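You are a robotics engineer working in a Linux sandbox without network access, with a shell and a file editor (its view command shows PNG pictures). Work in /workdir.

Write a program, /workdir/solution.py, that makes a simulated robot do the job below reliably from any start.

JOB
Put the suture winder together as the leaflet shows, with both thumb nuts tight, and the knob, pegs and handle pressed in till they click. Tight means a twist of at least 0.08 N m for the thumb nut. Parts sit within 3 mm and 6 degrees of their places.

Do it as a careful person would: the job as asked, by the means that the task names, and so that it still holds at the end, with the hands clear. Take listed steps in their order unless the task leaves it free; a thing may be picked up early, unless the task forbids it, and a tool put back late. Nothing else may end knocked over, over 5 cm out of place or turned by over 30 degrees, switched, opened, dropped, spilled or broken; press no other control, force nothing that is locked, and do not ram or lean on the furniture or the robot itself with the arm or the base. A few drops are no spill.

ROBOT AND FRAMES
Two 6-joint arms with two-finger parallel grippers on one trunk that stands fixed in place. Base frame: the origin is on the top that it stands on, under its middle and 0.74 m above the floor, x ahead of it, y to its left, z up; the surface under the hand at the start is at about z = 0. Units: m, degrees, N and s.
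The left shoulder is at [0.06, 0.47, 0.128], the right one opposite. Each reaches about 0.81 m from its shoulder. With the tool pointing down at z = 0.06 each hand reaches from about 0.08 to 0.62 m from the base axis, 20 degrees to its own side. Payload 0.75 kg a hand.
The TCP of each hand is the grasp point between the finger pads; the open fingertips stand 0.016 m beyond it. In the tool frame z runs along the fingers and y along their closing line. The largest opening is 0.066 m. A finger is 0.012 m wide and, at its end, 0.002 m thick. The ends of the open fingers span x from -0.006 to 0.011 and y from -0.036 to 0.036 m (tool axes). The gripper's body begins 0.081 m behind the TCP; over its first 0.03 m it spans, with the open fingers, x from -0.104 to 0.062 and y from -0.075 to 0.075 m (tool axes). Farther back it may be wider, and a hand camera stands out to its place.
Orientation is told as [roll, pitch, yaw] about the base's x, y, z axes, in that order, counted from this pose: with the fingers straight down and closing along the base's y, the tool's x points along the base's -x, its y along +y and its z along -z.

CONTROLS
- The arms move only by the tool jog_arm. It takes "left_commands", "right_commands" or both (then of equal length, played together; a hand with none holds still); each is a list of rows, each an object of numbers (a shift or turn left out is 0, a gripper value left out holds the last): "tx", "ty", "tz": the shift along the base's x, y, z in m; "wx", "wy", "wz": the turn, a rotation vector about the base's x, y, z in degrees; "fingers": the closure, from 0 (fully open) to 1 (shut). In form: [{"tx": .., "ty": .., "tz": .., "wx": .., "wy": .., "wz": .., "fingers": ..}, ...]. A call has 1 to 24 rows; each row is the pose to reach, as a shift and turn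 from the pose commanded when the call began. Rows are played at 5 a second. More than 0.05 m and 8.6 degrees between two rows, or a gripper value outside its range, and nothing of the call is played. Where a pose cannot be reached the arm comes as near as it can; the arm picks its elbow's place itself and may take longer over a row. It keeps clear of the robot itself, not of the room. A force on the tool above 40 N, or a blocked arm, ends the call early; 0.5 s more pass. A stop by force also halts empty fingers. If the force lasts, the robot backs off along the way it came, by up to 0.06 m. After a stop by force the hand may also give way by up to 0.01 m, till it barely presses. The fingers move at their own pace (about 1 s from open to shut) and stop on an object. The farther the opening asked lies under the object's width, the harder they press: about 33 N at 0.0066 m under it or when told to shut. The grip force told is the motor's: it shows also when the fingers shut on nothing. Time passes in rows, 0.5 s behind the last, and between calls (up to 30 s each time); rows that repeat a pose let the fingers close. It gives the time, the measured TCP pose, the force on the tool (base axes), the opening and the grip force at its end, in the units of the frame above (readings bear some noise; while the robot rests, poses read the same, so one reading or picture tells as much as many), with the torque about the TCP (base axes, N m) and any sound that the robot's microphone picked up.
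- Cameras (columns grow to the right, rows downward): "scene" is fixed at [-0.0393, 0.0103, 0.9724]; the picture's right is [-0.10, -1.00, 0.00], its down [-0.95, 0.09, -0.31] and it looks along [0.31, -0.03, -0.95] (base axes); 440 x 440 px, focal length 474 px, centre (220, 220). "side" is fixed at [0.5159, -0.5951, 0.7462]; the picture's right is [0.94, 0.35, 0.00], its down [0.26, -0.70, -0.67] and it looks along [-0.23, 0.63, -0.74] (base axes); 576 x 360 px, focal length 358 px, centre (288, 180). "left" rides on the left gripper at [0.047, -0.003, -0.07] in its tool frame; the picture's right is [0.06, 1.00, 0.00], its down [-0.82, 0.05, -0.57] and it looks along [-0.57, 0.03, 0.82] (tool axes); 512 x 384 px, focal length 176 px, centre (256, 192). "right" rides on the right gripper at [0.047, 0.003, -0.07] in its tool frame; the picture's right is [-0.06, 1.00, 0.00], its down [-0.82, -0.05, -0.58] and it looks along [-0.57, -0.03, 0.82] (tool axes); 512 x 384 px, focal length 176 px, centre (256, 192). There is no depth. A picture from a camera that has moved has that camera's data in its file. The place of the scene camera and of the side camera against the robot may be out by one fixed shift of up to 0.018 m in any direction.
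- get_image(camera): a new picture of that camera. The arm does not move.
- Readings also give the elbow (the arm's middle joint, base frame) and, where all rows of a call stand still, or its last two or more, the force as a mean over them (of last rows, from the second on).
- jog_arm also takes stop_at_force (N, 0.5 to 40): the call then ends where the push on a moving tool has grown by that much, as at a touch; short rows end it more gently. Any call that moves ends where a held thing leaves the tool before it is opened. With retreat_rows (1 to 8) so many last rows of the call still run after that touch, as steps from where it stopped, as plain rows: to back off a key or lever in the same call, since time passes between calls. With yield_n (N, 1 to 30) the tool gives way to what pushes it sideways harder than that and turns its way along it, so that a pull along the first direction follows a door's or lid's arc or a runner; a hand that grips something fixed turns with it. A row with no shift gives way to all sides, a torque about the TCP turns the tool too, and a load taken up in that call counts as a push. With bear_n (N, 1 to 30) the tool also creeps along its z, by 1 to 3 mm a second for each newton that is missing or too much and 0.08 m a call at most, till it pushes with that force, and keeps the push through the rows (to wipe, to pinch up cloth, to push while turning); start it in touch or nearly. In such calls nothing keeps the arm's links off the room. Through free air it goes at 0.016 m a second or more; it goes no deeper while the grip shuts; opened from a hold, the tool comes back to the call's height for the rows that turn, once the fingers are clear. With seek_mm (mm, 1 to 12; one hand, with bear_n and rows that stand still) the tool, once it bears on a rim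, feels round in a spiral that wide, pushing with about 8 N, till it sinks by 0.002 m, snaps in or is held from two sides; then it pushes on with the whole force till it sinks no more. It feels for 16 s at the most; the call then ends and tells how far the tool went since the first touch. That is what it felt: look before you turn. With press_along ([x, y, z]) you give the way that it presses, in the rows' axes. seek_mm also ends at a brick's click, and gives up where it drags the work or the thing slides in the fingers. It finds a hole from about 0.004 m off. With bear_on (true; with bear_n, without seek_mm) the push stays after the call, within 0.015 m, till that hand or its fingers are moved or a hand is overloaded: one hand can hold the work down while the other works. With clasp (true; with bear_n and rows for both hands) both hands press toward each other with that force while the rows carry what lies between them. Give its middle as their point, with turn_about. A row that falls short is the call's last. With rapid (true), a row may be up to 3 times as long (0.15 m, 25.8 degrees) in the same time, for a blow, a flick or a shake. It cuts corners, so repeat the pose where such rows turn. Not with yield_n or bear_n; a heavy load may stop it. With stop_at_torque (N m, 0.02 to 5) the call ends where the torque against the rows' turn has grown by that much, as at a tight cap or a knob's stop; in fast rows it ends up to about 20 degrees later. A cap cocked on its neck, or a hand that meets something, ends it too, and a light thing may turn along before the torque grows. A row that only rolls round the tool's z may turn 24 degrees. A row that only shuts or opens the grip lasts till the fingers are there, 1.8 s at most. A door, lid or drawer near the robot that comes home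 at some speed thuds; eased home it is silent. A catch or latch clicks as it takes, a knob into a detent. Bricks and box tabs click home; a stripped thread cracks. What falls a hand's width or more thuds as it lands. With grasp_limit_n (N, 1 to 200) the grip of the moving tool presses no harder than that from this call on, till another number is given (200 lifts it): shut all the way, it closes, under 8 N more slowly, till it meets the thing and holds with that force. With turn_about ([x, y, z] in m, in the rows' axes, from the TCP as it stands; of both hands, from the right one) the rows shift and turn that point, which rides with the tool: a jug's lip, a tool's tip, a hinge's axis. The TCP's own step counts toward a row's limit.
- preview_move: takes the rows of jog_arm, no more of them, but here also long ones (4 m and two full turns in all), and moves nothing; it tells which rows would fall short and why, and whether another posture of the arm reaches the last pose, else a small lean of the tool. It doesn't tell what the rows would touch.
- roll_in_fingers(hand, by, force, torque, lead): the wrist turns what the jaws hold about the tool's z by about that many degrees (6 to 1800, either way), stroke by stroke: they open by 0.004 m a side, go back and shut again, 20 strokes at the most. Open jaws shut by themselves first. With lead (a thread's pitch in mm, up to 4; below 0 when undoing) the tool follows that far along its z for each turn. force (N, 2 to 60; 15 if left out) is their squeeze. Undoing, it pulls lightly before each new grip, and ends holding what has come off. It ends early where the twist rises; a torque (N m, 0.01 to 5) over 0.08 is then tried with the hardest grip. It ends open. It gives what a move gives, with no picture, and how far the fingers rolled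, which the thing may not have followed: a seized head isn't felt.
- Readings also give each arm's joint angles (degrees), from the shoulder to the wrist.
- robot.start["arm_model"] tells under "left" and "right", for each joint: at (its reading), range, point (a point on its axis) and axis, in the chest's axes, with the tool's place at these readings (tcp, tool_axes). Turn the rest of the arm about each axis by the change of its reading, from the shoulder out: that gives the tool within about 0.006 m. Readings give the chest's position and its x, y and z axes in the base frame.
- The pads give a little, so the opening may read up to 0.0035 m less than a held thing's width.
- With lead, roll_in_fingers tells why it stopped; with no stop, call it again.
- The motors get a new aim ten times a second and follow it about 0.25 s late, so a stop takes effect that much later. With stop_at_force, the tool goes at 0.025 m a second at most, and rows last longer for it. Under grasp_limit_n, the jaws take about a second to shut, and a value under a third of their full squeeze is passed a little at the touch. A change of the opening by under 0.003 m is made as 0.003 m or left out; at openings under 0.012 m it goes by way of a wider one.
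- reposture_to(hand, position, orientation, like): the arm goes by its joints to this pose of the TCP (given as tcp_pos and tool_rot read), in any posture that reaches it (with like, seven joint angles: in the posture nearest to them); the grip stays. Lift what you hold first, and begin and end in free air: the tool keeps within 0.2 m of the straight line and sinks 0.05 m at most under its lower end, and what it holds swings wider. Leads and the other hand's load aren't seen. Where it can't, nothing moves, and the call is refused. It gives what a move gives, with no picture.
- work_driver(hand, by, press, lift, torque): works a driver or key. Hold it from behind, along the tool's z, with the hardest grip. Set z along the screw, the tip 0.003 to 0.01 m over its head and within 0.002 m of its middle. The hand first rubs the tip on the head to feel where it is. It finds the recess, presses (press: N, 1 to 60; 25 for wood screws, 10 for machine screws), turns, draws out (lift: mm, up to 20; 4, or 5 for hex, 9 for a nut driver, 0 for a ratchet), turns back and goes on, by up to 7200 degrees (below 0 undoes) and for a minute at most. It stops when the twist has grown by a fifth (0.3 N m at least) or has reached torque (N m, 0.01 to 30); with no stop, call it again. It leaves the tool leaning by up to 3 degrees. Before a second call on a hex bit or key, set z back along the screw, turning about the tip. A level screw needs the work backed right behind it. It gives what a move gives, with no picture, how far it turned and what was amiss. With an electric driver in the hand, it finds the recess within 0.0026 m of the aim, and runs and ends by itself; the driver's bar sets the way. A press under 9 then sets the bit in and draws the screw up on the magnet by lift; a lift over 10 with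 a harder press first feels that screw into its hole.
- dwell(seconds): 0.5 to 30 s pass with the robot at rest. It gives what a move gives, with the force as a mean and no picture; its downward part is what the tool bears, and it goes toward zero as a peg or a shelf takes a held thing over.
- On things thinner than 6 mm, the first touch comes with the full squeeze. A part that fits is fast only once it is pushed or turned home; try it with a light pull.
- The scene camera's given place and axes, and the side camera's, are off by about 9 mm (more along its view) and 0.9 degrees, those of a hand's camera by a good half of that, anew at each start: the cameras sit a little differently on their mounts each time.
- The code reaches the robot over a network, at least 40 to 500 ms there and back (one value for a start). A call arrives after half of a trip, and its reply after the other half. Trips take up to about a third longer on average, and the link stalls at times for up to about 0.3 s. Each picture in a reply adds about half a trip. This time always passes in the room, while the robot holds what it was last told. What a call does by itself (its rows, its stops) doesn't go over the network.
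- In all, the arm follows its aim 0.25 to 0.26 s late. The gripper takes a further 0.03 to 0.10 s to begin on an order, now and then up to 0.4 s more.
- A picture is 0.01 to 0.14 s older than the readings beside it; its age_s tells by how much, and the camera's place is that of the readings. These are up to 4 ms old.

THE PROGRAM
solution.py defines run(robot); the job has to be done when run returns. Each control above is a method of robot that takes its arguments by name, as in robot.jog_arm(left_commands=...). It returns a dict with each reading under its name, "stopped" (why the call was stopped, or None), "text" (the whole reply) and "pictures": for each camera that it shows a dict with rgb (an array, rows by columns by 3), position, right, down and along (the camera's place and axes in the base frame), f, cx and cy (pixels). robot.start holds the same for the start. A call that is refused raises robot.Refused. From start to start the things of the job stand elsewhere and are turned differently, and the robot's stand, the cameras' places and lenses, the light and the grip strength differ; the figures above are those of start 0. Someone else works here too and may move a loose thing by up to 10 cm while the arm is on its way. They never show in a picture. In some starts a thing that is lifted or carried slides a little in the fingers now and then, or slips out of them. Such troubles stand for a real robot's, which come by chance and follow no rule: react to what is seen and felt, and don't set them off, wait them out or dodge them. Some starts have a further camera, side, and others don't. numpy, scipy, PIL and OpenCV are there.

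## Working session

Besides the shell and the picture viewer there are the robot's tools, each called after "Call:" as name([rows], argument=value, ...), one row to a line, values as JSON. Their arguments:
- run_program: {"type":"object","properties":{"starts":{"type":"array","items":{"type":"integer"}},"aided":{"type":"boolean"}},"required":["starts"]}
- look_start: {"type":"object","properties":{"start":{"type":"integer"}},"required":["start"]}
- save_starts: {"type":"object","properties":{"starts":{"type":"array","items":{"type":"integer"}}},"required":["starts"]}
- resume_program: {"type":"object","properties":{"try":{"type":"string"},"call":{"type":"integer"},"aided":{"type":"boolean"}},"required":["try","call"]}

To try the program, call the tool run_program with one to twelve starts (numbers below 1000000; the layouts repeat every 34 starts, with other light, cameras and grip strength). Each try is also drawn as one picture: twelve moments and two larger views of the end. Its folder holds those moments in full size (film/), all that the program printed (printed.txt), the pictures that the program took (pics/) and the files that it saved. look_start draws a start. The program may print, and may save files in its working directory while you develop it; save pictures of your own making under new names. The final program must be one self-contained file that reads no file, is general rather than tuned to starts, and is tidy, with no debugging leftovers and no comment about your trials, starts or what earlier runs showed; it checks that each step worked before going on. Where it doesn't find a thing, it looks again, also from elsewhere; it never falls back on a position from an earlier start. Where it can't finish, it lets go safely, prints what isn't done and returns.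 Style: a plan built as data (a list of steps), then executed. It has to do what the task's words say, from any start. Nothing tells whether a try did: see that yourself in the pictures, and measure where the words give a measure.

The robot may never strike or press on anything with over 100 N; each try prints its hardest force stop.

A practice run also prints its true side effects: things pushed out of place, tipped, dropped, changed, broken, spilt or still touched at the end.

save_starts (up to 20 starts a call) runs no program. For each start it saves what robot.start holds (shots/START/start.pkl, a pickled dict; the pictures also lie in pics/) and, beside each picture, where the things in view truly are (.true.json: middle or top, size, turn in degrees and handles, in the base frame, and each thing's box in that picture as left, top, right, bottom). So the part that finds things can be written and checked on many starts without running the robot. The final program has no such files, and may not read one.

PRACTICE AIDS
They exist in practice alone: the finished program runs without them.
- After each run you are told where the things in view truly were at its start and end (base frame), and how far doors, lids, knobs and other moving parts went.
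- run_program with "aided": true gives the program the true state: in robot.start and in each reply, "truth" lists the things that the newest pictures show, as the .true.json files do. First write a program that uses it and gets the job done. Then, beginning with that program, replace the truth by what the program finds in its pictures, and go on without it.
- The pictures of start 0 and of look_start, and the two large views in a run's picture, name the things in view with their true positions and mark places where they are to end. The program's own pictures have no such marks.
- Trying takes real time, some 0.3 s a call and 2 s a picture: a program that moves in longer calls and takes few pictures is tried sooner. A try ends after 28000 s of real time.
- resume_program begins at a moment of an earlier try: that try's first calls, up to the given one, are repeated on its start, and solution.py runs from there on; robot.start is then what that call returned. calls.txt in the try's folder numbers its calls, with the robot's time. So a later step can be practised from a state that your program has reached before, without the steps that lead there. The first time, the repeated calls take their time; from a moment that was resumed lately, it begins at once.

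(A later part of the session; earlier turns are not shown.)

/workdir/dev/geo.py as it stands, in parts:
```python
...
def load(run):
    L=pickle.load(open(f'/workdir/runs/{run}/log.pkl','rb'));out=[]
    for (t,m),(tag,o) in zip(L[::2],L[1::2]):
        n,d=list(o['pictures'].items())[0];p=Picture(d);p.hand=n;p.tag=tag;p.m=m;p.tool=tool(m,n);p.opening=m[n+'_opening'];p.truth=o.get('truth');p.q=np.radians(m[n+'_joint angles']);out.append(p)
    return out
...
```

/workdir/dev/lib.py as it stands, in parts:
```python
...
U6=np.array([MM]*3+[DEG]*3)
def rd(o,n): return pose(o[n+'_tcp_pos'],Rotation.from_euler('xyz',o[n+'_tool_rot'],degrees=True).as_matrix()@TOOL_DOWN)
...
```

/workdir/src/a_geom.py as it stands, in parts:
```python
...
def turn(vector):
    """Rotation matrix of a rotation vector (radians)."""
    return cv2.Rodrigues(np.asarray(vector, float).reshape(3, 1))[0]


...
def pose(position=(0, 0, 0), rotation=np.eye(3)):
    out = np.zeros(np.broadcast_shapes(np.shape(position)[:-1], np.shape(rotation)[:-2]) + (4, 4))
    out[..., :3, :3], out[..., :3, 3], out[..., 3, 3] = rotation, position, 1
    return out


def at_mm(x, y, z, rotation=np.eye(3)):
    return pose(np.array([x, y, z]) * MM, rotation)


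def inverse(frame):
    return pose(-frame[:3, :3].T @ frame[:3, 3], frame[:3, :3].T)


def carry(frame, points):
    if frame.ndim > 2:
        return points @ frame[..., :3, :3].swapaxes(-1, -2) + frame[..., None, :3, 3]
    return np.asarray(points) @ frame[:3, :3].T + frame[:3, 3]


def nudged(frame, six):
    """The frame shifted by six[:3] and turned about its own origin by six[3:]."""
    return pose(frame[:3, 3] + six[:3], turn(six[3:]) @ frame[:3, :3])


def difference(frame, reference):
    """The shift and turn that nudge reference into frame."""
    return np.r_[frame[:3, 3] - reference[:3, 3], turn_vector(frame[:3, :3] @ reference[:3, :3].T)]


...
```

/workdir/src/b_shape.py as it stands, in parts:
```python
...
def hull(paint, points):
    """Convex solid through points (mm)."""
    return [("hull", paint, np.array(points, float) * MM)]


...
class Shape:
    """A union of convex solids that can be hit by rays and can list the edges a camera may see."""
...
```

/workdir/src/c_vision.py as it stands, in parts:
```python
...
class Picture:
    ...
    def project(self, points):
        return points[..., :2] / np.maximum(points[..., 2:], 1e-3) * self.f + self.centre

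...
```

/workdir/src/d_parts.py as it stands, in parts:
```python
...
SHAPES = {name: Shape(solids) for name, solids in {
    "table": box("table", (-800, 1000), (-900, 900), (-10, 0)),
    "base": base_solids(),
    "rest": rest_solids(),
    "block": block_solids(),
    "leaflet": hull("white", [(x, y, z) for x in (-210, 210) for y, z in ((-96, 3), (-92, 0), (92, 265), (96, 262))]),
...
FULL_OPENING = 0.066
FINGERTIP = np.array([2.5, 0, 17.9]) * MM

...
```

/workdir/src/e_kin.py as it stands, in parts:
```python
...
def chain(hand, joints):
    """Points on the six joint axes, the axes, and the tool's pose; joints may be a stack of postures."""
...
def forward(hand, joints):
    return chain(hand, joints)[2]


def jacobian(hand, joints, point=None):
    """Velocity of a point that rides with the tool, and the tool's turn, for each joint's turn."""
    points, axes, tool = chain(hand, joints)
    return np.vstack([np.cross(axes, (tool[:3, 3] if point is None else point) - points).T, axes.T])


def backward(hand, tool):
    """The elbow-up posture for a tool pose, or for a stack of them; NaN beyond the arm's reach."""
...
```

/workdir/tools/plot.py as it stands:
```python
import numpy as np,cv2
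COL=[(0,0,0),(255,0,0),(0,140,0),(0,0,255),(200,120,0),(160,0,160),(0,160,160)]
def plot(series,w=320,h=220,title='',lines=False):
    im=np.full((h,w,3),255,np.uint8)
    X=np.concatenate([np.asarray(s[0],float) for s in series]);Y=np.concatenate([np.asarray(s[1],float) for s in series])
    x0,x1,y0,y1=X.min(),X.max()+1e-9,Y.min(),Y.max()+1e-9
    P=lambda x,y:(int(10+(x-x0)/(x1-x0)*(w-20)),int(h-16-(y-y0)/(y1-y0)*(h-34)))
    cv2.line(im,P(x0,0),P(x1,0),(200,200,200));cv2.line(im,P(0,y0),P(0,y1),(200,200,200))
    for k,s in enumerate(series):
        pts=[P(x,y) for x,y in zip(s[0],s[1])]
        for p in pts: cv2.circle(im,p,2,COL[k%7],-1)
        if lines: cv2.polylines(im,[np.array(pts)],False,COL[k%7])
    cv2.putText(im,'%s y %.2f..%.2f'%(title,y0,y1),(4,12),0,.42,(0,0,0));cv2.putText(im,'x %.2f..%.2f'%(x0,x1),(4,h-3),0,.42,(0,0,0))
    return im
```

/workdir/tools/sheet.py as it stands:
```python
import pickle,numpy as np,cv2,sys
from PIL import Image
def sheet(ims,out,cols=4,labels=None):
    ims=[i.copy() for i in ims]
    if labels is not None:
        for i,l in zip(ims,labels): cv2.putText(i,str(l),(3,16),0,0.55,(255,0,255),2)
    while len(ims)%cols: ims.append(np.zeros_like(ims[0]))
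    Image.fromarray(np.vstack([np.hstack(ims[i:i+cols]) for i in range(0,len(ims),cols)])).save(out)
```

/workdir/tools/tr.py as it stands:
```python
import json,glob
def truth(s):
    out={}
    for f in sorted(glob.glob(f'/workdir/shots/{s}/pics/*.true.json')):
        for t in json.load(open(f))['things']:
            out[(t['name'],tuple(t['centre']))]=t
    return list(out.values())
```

```bash
cd /workdir; cat > tmp/k2.py <<'E'
exec(open('dev/lib.py').read())
from scipy.optimize import least_squares
from plot import plot
OUT=pickle.load(open('tmp/k1.pkl','rb'));ims=[]
def lever(n,Q):
    P,A,T=chain(n,Q);tool=T[:,:3,3]-0.1*T[:,:3,2]-.02*T[:,:3,0]
    M=[(0.8,(P[:,1]+P[:,2])/2,1),(1.0,P[:,2]*.4+P[:,4]*.6,2),(0.8,tool,5)]
    G=np.zeros((len(Q),6))
    for m,c,last in M:
        for j in range(last+1): G[:,j]+=(np.cross(c-P[:,j],[0,0,-9.81*m])*A[:,j]).sum(1)
    return G
for (run,n),(B,C,R) in OUT.items():
    Q=np.array([r[0] for r in R]);S=np.sign(np.diff(Q,axis=0,prepend=Q[:1]));G=lever(n,Q)
    if n=='left' and '24' in run: print('G',G.mean(0),G.std(0))
    blocks=dict(off=(6,3*DEG),mount=(6,np.array([.7,.7,.7,.3,.3,.3])*U6),base=(6,np.array([.3,.3,.1,.02,.02,.3])*U6),flex=(6,1*DEG),back=(6,.5*DEG),gsign=(6,.5*DEG),foot=(6,np.array([3,3,3,1,1,1])*U6),gain=(6,.02),sin=(6,1*DEG),cos=(6,1*DEG))
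    def model(x):
        q=Q+x['off']+x['flex']*G+x['back']*S+x['gsign']*np.tanh(G/[1,.3,.3,.05,.05,.02])+x['gain']*(Q-Q.mean(0))+x['sin']*np.sin(Q)+x['cos']*np.cos(Q)
        F=pose(SHOULDERS[n]+x['foot'][:3],turn(x['foot'][3:]))@pose(-SHOULDERS[n])
        return q,F@forward(n,q)
    for use in (['off'],['off','flex'],['off','flex','back'],['off','flex','gsign'],['off','flex','foot'],['off','flex','gain'],['off','flex','sin','cos'],['off','flex','back','gsign','foot','sin','cos']):
        use=use+['mount','base']
        def un(v):
            x={k:np.zeros(6) for k in blocks}
            for i,k in enumerate(use): x[k]=v[6*i:6*i+6]*blocks[k][1]
            return x
        def res(v):
            x=un(v);q,T=model(x);Ci=inverse(nudged(C,x['mount']));Bn=nudged(B,x['base'])
            return np.array([difference(Bn@inverse(r[2])@Ci,t) for r,t in zip(R,T)])/U6
        s=least_squares(lambda v:np.r_[(res(v)/[.7,.7,.7,.15,.15,.15]).ravel(),v],np.zeros(6*len(use)),loss='soft_l1',max_nfev=12)
        print(run,n,use[:-2],'rms',np.sqrt((res(s.x)**2).mean(0)))
        x=un(s.x)
        if len(use) in(4,9): print('     ',*['%s %s'%(k,x[k]/(U6 if k in('mount','base','foot') else DEG)) for k in use],sep='\n      ')
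        if use[:-2]==['off','flex']:
            e=np.array([np.linalg.solve(jacobian(n,q),r*U6) for q,r in zip(Q,res(s.x))])/DEG
            ims+=[plot([(Q[:,j]/DEG,e[:,j])],title=f'{n} e{j} vs q') for j in range(6)]
sheet(ims,'tmp/a.png',6)
E
python tmp/k2.py
```

```text
G [ 0.    7.76  4.04  0.02  0.01 -0.01] [0.   1.51 0.1  0.17 0.13 0.03]
009_start24 left ['off'] rms [0.37 0.39 0.45 0.1  0.1  0.07]
009_start24 left ['off', 'flex'] rms [0.39 0.36 0.4  0.09 0.1  0.07]
     
      off [-1.26  0.28  0.42  1.95 -2.01 -0.63]
      flex [ 0.    0.02 -0.08 -0.01 -0.22 -0.2 ]
      mount [ 0.47 -0.36 -2.41  0.01 -0.02  0.04]
      base [ 1.05 -1.28 -0.02 -0.02  0.49 -0.93]
009_start24 left ['off', 'flex', 'back'] rms [0.39 0.36 0.4  0.09 0.1  0.07]
009_start24 left ['off', 'flex', 'gsign'] rms [0.38 0.37 0.41 0.09 0.1  0.07]
009_start24 left ['off', 'flex', 'foot'] rms [0.32 0.33 0.34 0.08 0.09 0.06]
009_start24 left ['off', 'flex', 'gain'] rms [0.34 0.35 0.4  0.1  0.1  0.08]
009_start24 left ['off', 'flex', 'sin', 'cos'] rms [0.33 0.33 0.43 0.1  0.1  0.08]
009_start24 left ['off', 'flex', 'back', 'gsign', 'foot', 'sin', 'cos'] rms [0.27 0.29 0.36 0.08 0.09 0.06]
     
      off [-0.47  0.05 -0.06  1.77 -2.06 -0.59]
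      flex [-0.    0.07  0.03  0.23  0.04 -0.12]
      back [-0.    0.01  0.    0.01 -0.01 -0.01]
      gsign [ 0.    0.   -0.   -0.03 -0.03 -0.03]
      foot [-6.67 -0.52  0.1   0.06 -0.65 -0.05]
      sin [ 0.2  -0.11 -0.12 -0.01  0.06  0.05]
      cos [ 0.02  0.15 -0.21  0.05 -0.05 -0.03]
      mount [ 0.15 -0.26 -0.84  0.03 -0.02  0.03]
      base [ 0.03  0.01 -0.   -0.    0.   -0.36]
009_start24 right ['off'] rms [0.38 0.46 0.49 0.09 0.09 0.07]
009_start24 right ['off', 'flex'] rms [0.53 0.81 0.83 0.11 0.11 0.09]
     
      off [ 0.1   0.81 -0.32 -1.3   0.63  2.07]
      flex [ 0.   -0.03  0.   -0.19 -0.13 -0.27]
      mount [ 1.21 -0.11 -1.93 -0.06  0.07  0.05]
      base [-0.14 -0.26 -0.01  0.02  0.03 -0.11]
009_start24 right ['off', 'flex', 'back'] rms [0.51 0.77 0.82 0.11 0.11 0.09]
009_start24 right ['off', 'flex', 'gsign'] rms [0.52 0.79 0.82 0.12 0.11 0.09]
009_start24 right ['off', 'flex', 'foot'] rms [0.42 0.56 0.44 0.11 0.09 0.06]
009_start24 right ['off', 'flex', 'gain'] rms [0.59 0.66 0.87 0.13 0.11 0.1 ]
009_start24 right ['off', 'flex', 'sin', 'cos'] rms [0.55 0.56 0.77 0.11 0.12 0.08]
009_start24 right ['off', 'flex', 'back', 'gsign', 'foot', 'sin', 'cos'] rms [0.35 0.36 0.42 0.09 0.08 0.06]
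     
      off [ 0.04 -0.23  0.13 -0.91  0.62  2.19]
      flex [-0.    0.07  0.    0.15  0.01  0.04]
      back [ 0.   -0.    0.01  0.01 -0.    0.  ]
      gsign [ 0.   -0.01  0.   -0.   -0.01 -0.02]
      foot [ 2.46  0.85 -0.64 -0.01 -0.49  0.  ]
      sin [ 0.27 -0.09 -0.1   0.01  0.08  0.04]
      cos [-0.1   0.18 -0.2  -0.1   0.    0.01]
      mount [ 0.94 -0.1  -1.33 -0.12  0.07  0.04]
      base [-0.02 -0.01  0.   -0.    0.   -0.14]
009_start17 left ['off'] rms [0.53 0.57 1.55 0.19 0.15 0.09]
009_start17 left ['off', 'flex'] rms [0.53 0.55 1.51 0.19 0.15 0.08]
     
      off [-1.11  0.24  0.09  1.85 -0.79  2.08]
      flex [-0.    0.02 -0.1   0.01  0.09 -0.48]
      mount [ 0.1   0.05 -1.67  0.04 -0.04  0.01]
      base [ 0.1  -0.22  0.04  0.01  0.03 -0.39]
009_start17 left ['off', 'flex', 'back'] rms [0.52 0.54 1.51 0.19 0.15 0.08]
009_start17 left ['off', 'flex', 'gsign'] rms [0.53 0.55 1.51 0.19 0.15 0.08]
009_start17 left ['off', 'flex', 'foot'] rms [0.49 0.55 1.44 0.19 0.13 0.09]
009_start17 left ['off', 'flex', 'gain'] rms [0.54 0.46 1.49 0.19 0.15 0.08]
009_start17 left ['off', 'flex', 'sin', 'cos'] rms [0.56 0.45 1.48 0.19 0.15 0.08]
009_start17 left ['off', 'flex', 'back', 'gsign', 'foot', 'sin', 'cos'] rms [0.54 0.45 1.42 0.19 0.14 0.07]
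     
      off [-1.02 -0.59 -0.26  1.64 -0.58  2.  ]
      flex [-0.    0.06  0.02 -0.32 -0.1  -0.12]
      back [-0.   -0.01 -0.01 -0.02 -0.01 -0.01]
      gsign [-0.   -0.02 -0.01  0.    0.01  0.01]
      foot [-1.39 -0.67 -1.21  0.16 -0.1  -0.11]
      sin [-0.06  0.19 -0.11 -0.13 -0.    0.02]
      cos [ 0.39  0.15 -0.28  0.13 -0.03  0.03]
      mount [-0.03  0.02 -1.1   0.06 -0.03  0.01]
      base [ 0.01  0.01  0.    0.    0.   -0.14]
009_start17 right ['off'] rms [0.32 0.4  0.75 0.12 0.11 0.06]
009_start17 right ['off', 'flex'] rms [0.42 0.63 1.01 0.18 0.11 0.09]
     
      off [-0.42  0.7  -0.34 -0.34  1.29 -1.67]
      flex [ 0.   -0.03  0.03 -0.09  0.33  0.02]
      mount [ 1.36 -0.51 -1.55 -0.2  -0.17  0.08]
      base [-0.09 -0.14 -0.02  0.01  0.   -0.23]
009_start17 right ['off', 'flex', 'back'] rms [0.43 0.64 0.99 0.17 0.11 0.09]
009_start17 right ['off', 'flex', 'gsign'] rms [0.35 0.48 0.79 0.13 0.11 0.06]
009_start17 right ['off', 'flex', 'foot'] rms [0.3  0.42 0.63 0.11 0.11 0.07]
009_start17 right ['off', 'flex', 'gain'] rms [0.32 0.41 0.8  0.14 0.11 0.06]
009_start17 right ['off', 'flex', 'sin', 'cos'] rms [0.3  0.33 0.71 0.12 0.11 0.06]
009_start17 right ['off', 'flex', 'back', 'gsign', 'foot', 'sin', 'cos'] rms [0.28 0.31 0.61 0.11 0.11 0.06]
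     
      off [-0.43 -0.21  0.16 -0.08  1.27 -1.63]
      flex [-0.    0.06 -0.01 -0.    0.17 -0.22]
      back [-0.01  0.01  0.01  0.01  0.01  0.01]
      gsign [ 0.   -0.01  0.    0.02 -0.01  0.  ]
      foot [ 2.75  0.81  0.03 -0.07 -0.38 -0.05]
      sin [ 0.32 -0.12  0.04 -0.    0.06  0.01]
      cos [-0.19  0.08 -0.2   0.04 -0.12  0.  ]
      mount [ 1.21 -0.39 -1.18 -0.17 -0.18  0.05]
      base [-0.02 -0.01 -0.    0.   -0.   -0.13]
```

```bash
cd /workdir
python - <<'E'
s=open('src/d_parts.py').read()
s=s[:s.index('FINGERTIP = ')]+'''FINGERTIP = np.array([3.0, 0, 16.0]) * MM


def finger_solids(side, opening=0.0):
    """One finger: its sharp end, and a mask for the rest."""
    tip = [(x, y, 16) for x in (-1.9, 8) for y in (0.16, 1.95)]
    waist = [(x, y, -25.9) for x in (-16.9, 16.4) for y in (4.25, 20.3)]
    root = [(x, y, -24) for x in (-17.5, 17) for y in (3, 21)]
    root += [(x, y, z) for x, z in ((-32, -60), (28.5, -42), (30.5, -72)) for y in (6, 26)]
    return [solid for paint, points in (("finger", tip + waist), ("mask", root))
            for solid in hull(paint, np.add(points, (0, opening / 2 / MM, 0)) * (1, side, 1))]


def fingers_at(opening):
    return Shape(finger_solids(1, opening) + finger_solids(-1, opening))
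'''
open('src/d_parts.py','w').write(s)
E
cat > tmp/v.py <<'E'
exec(open('dev/lib.py').read())
L=pickle.load(open('runs/006_start24/log.pkl','rb'));st=pickle.load(open('shots/24/start.pkl','rb'))
C0=inverse(rd(st,'left'))@Picture(st['pictures']['left']).told;C=nudged(C0,np.array([0,.9,-1.2,-.33,-.15,.05])*U6);F=fingers_at(.066)
W=at_mm(365,344,0,rz(-75*DEG));ims=[]
def vee(x0,x1,y,top,half,th=4):
    return [s for sg in(-1,1) for s in hull('wood',[(x,y+sg*a,b) for x in(x0,x1) for a,b in((half,top),(half+th*.7,top-th*.7),(half-8,top-8),(half-8+th*.7,top-8-th*.7))])]
V=Shape(vee(-61,-44,-50,17.5,12.5)+vee(40,58,-49,17.5,12.5))
for i,c in ((5,(-52,-50,20)),(12,(49,-49,20)),(3,(-52,-50,20)),(10,(49,-49,20)),(4,(-52,-50,20)),(11,(49,-49,20))):
    p=Picture(L[2*i+1][1]['pictures']['left']);q=backward('left',p.told@inverse(C0))+np.array([-1.26,.28,.1,1.95,-2.01,-.63])*DEG
    cam=forward('left',q)@C;X=inverse(cam)@W
    f=fit(p,SHAPES['rest'],X,np.diag(np.array([3,3,2,.3,.3,1])*U6)**2,[(F,inverse(C)),(SHAPES['table'],inverse(cam))]);X=f.frame
    u=p.project(carry(X,np.array(c)*MM)).astype(int);z=6
    im=cv2.resize((p.rgb.clip(0,255)**.6*255**.4).astype(np.uint8),None,fx=z,fy=z,interpolation=cv2.INTER_CUBIC)
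    for e in V.edges:
        a,b=(p.project(carry(X,e[4:10].reshape(2,3)))+.5)*z
        cv2.line(im,tuple(a.astype(int)),tuple(b.astype(int)),(0,255,255),1,cv2.LINE_AA)
    y=max(u[1]-45,0);ims.append(im[y*z:(y+90)*z,(u[0]-45)*z:(u[0]+45)*z])
sheet(ims,'tmp/a.png',3)
E
python tmp/v.py
```

```text
(no output)
```

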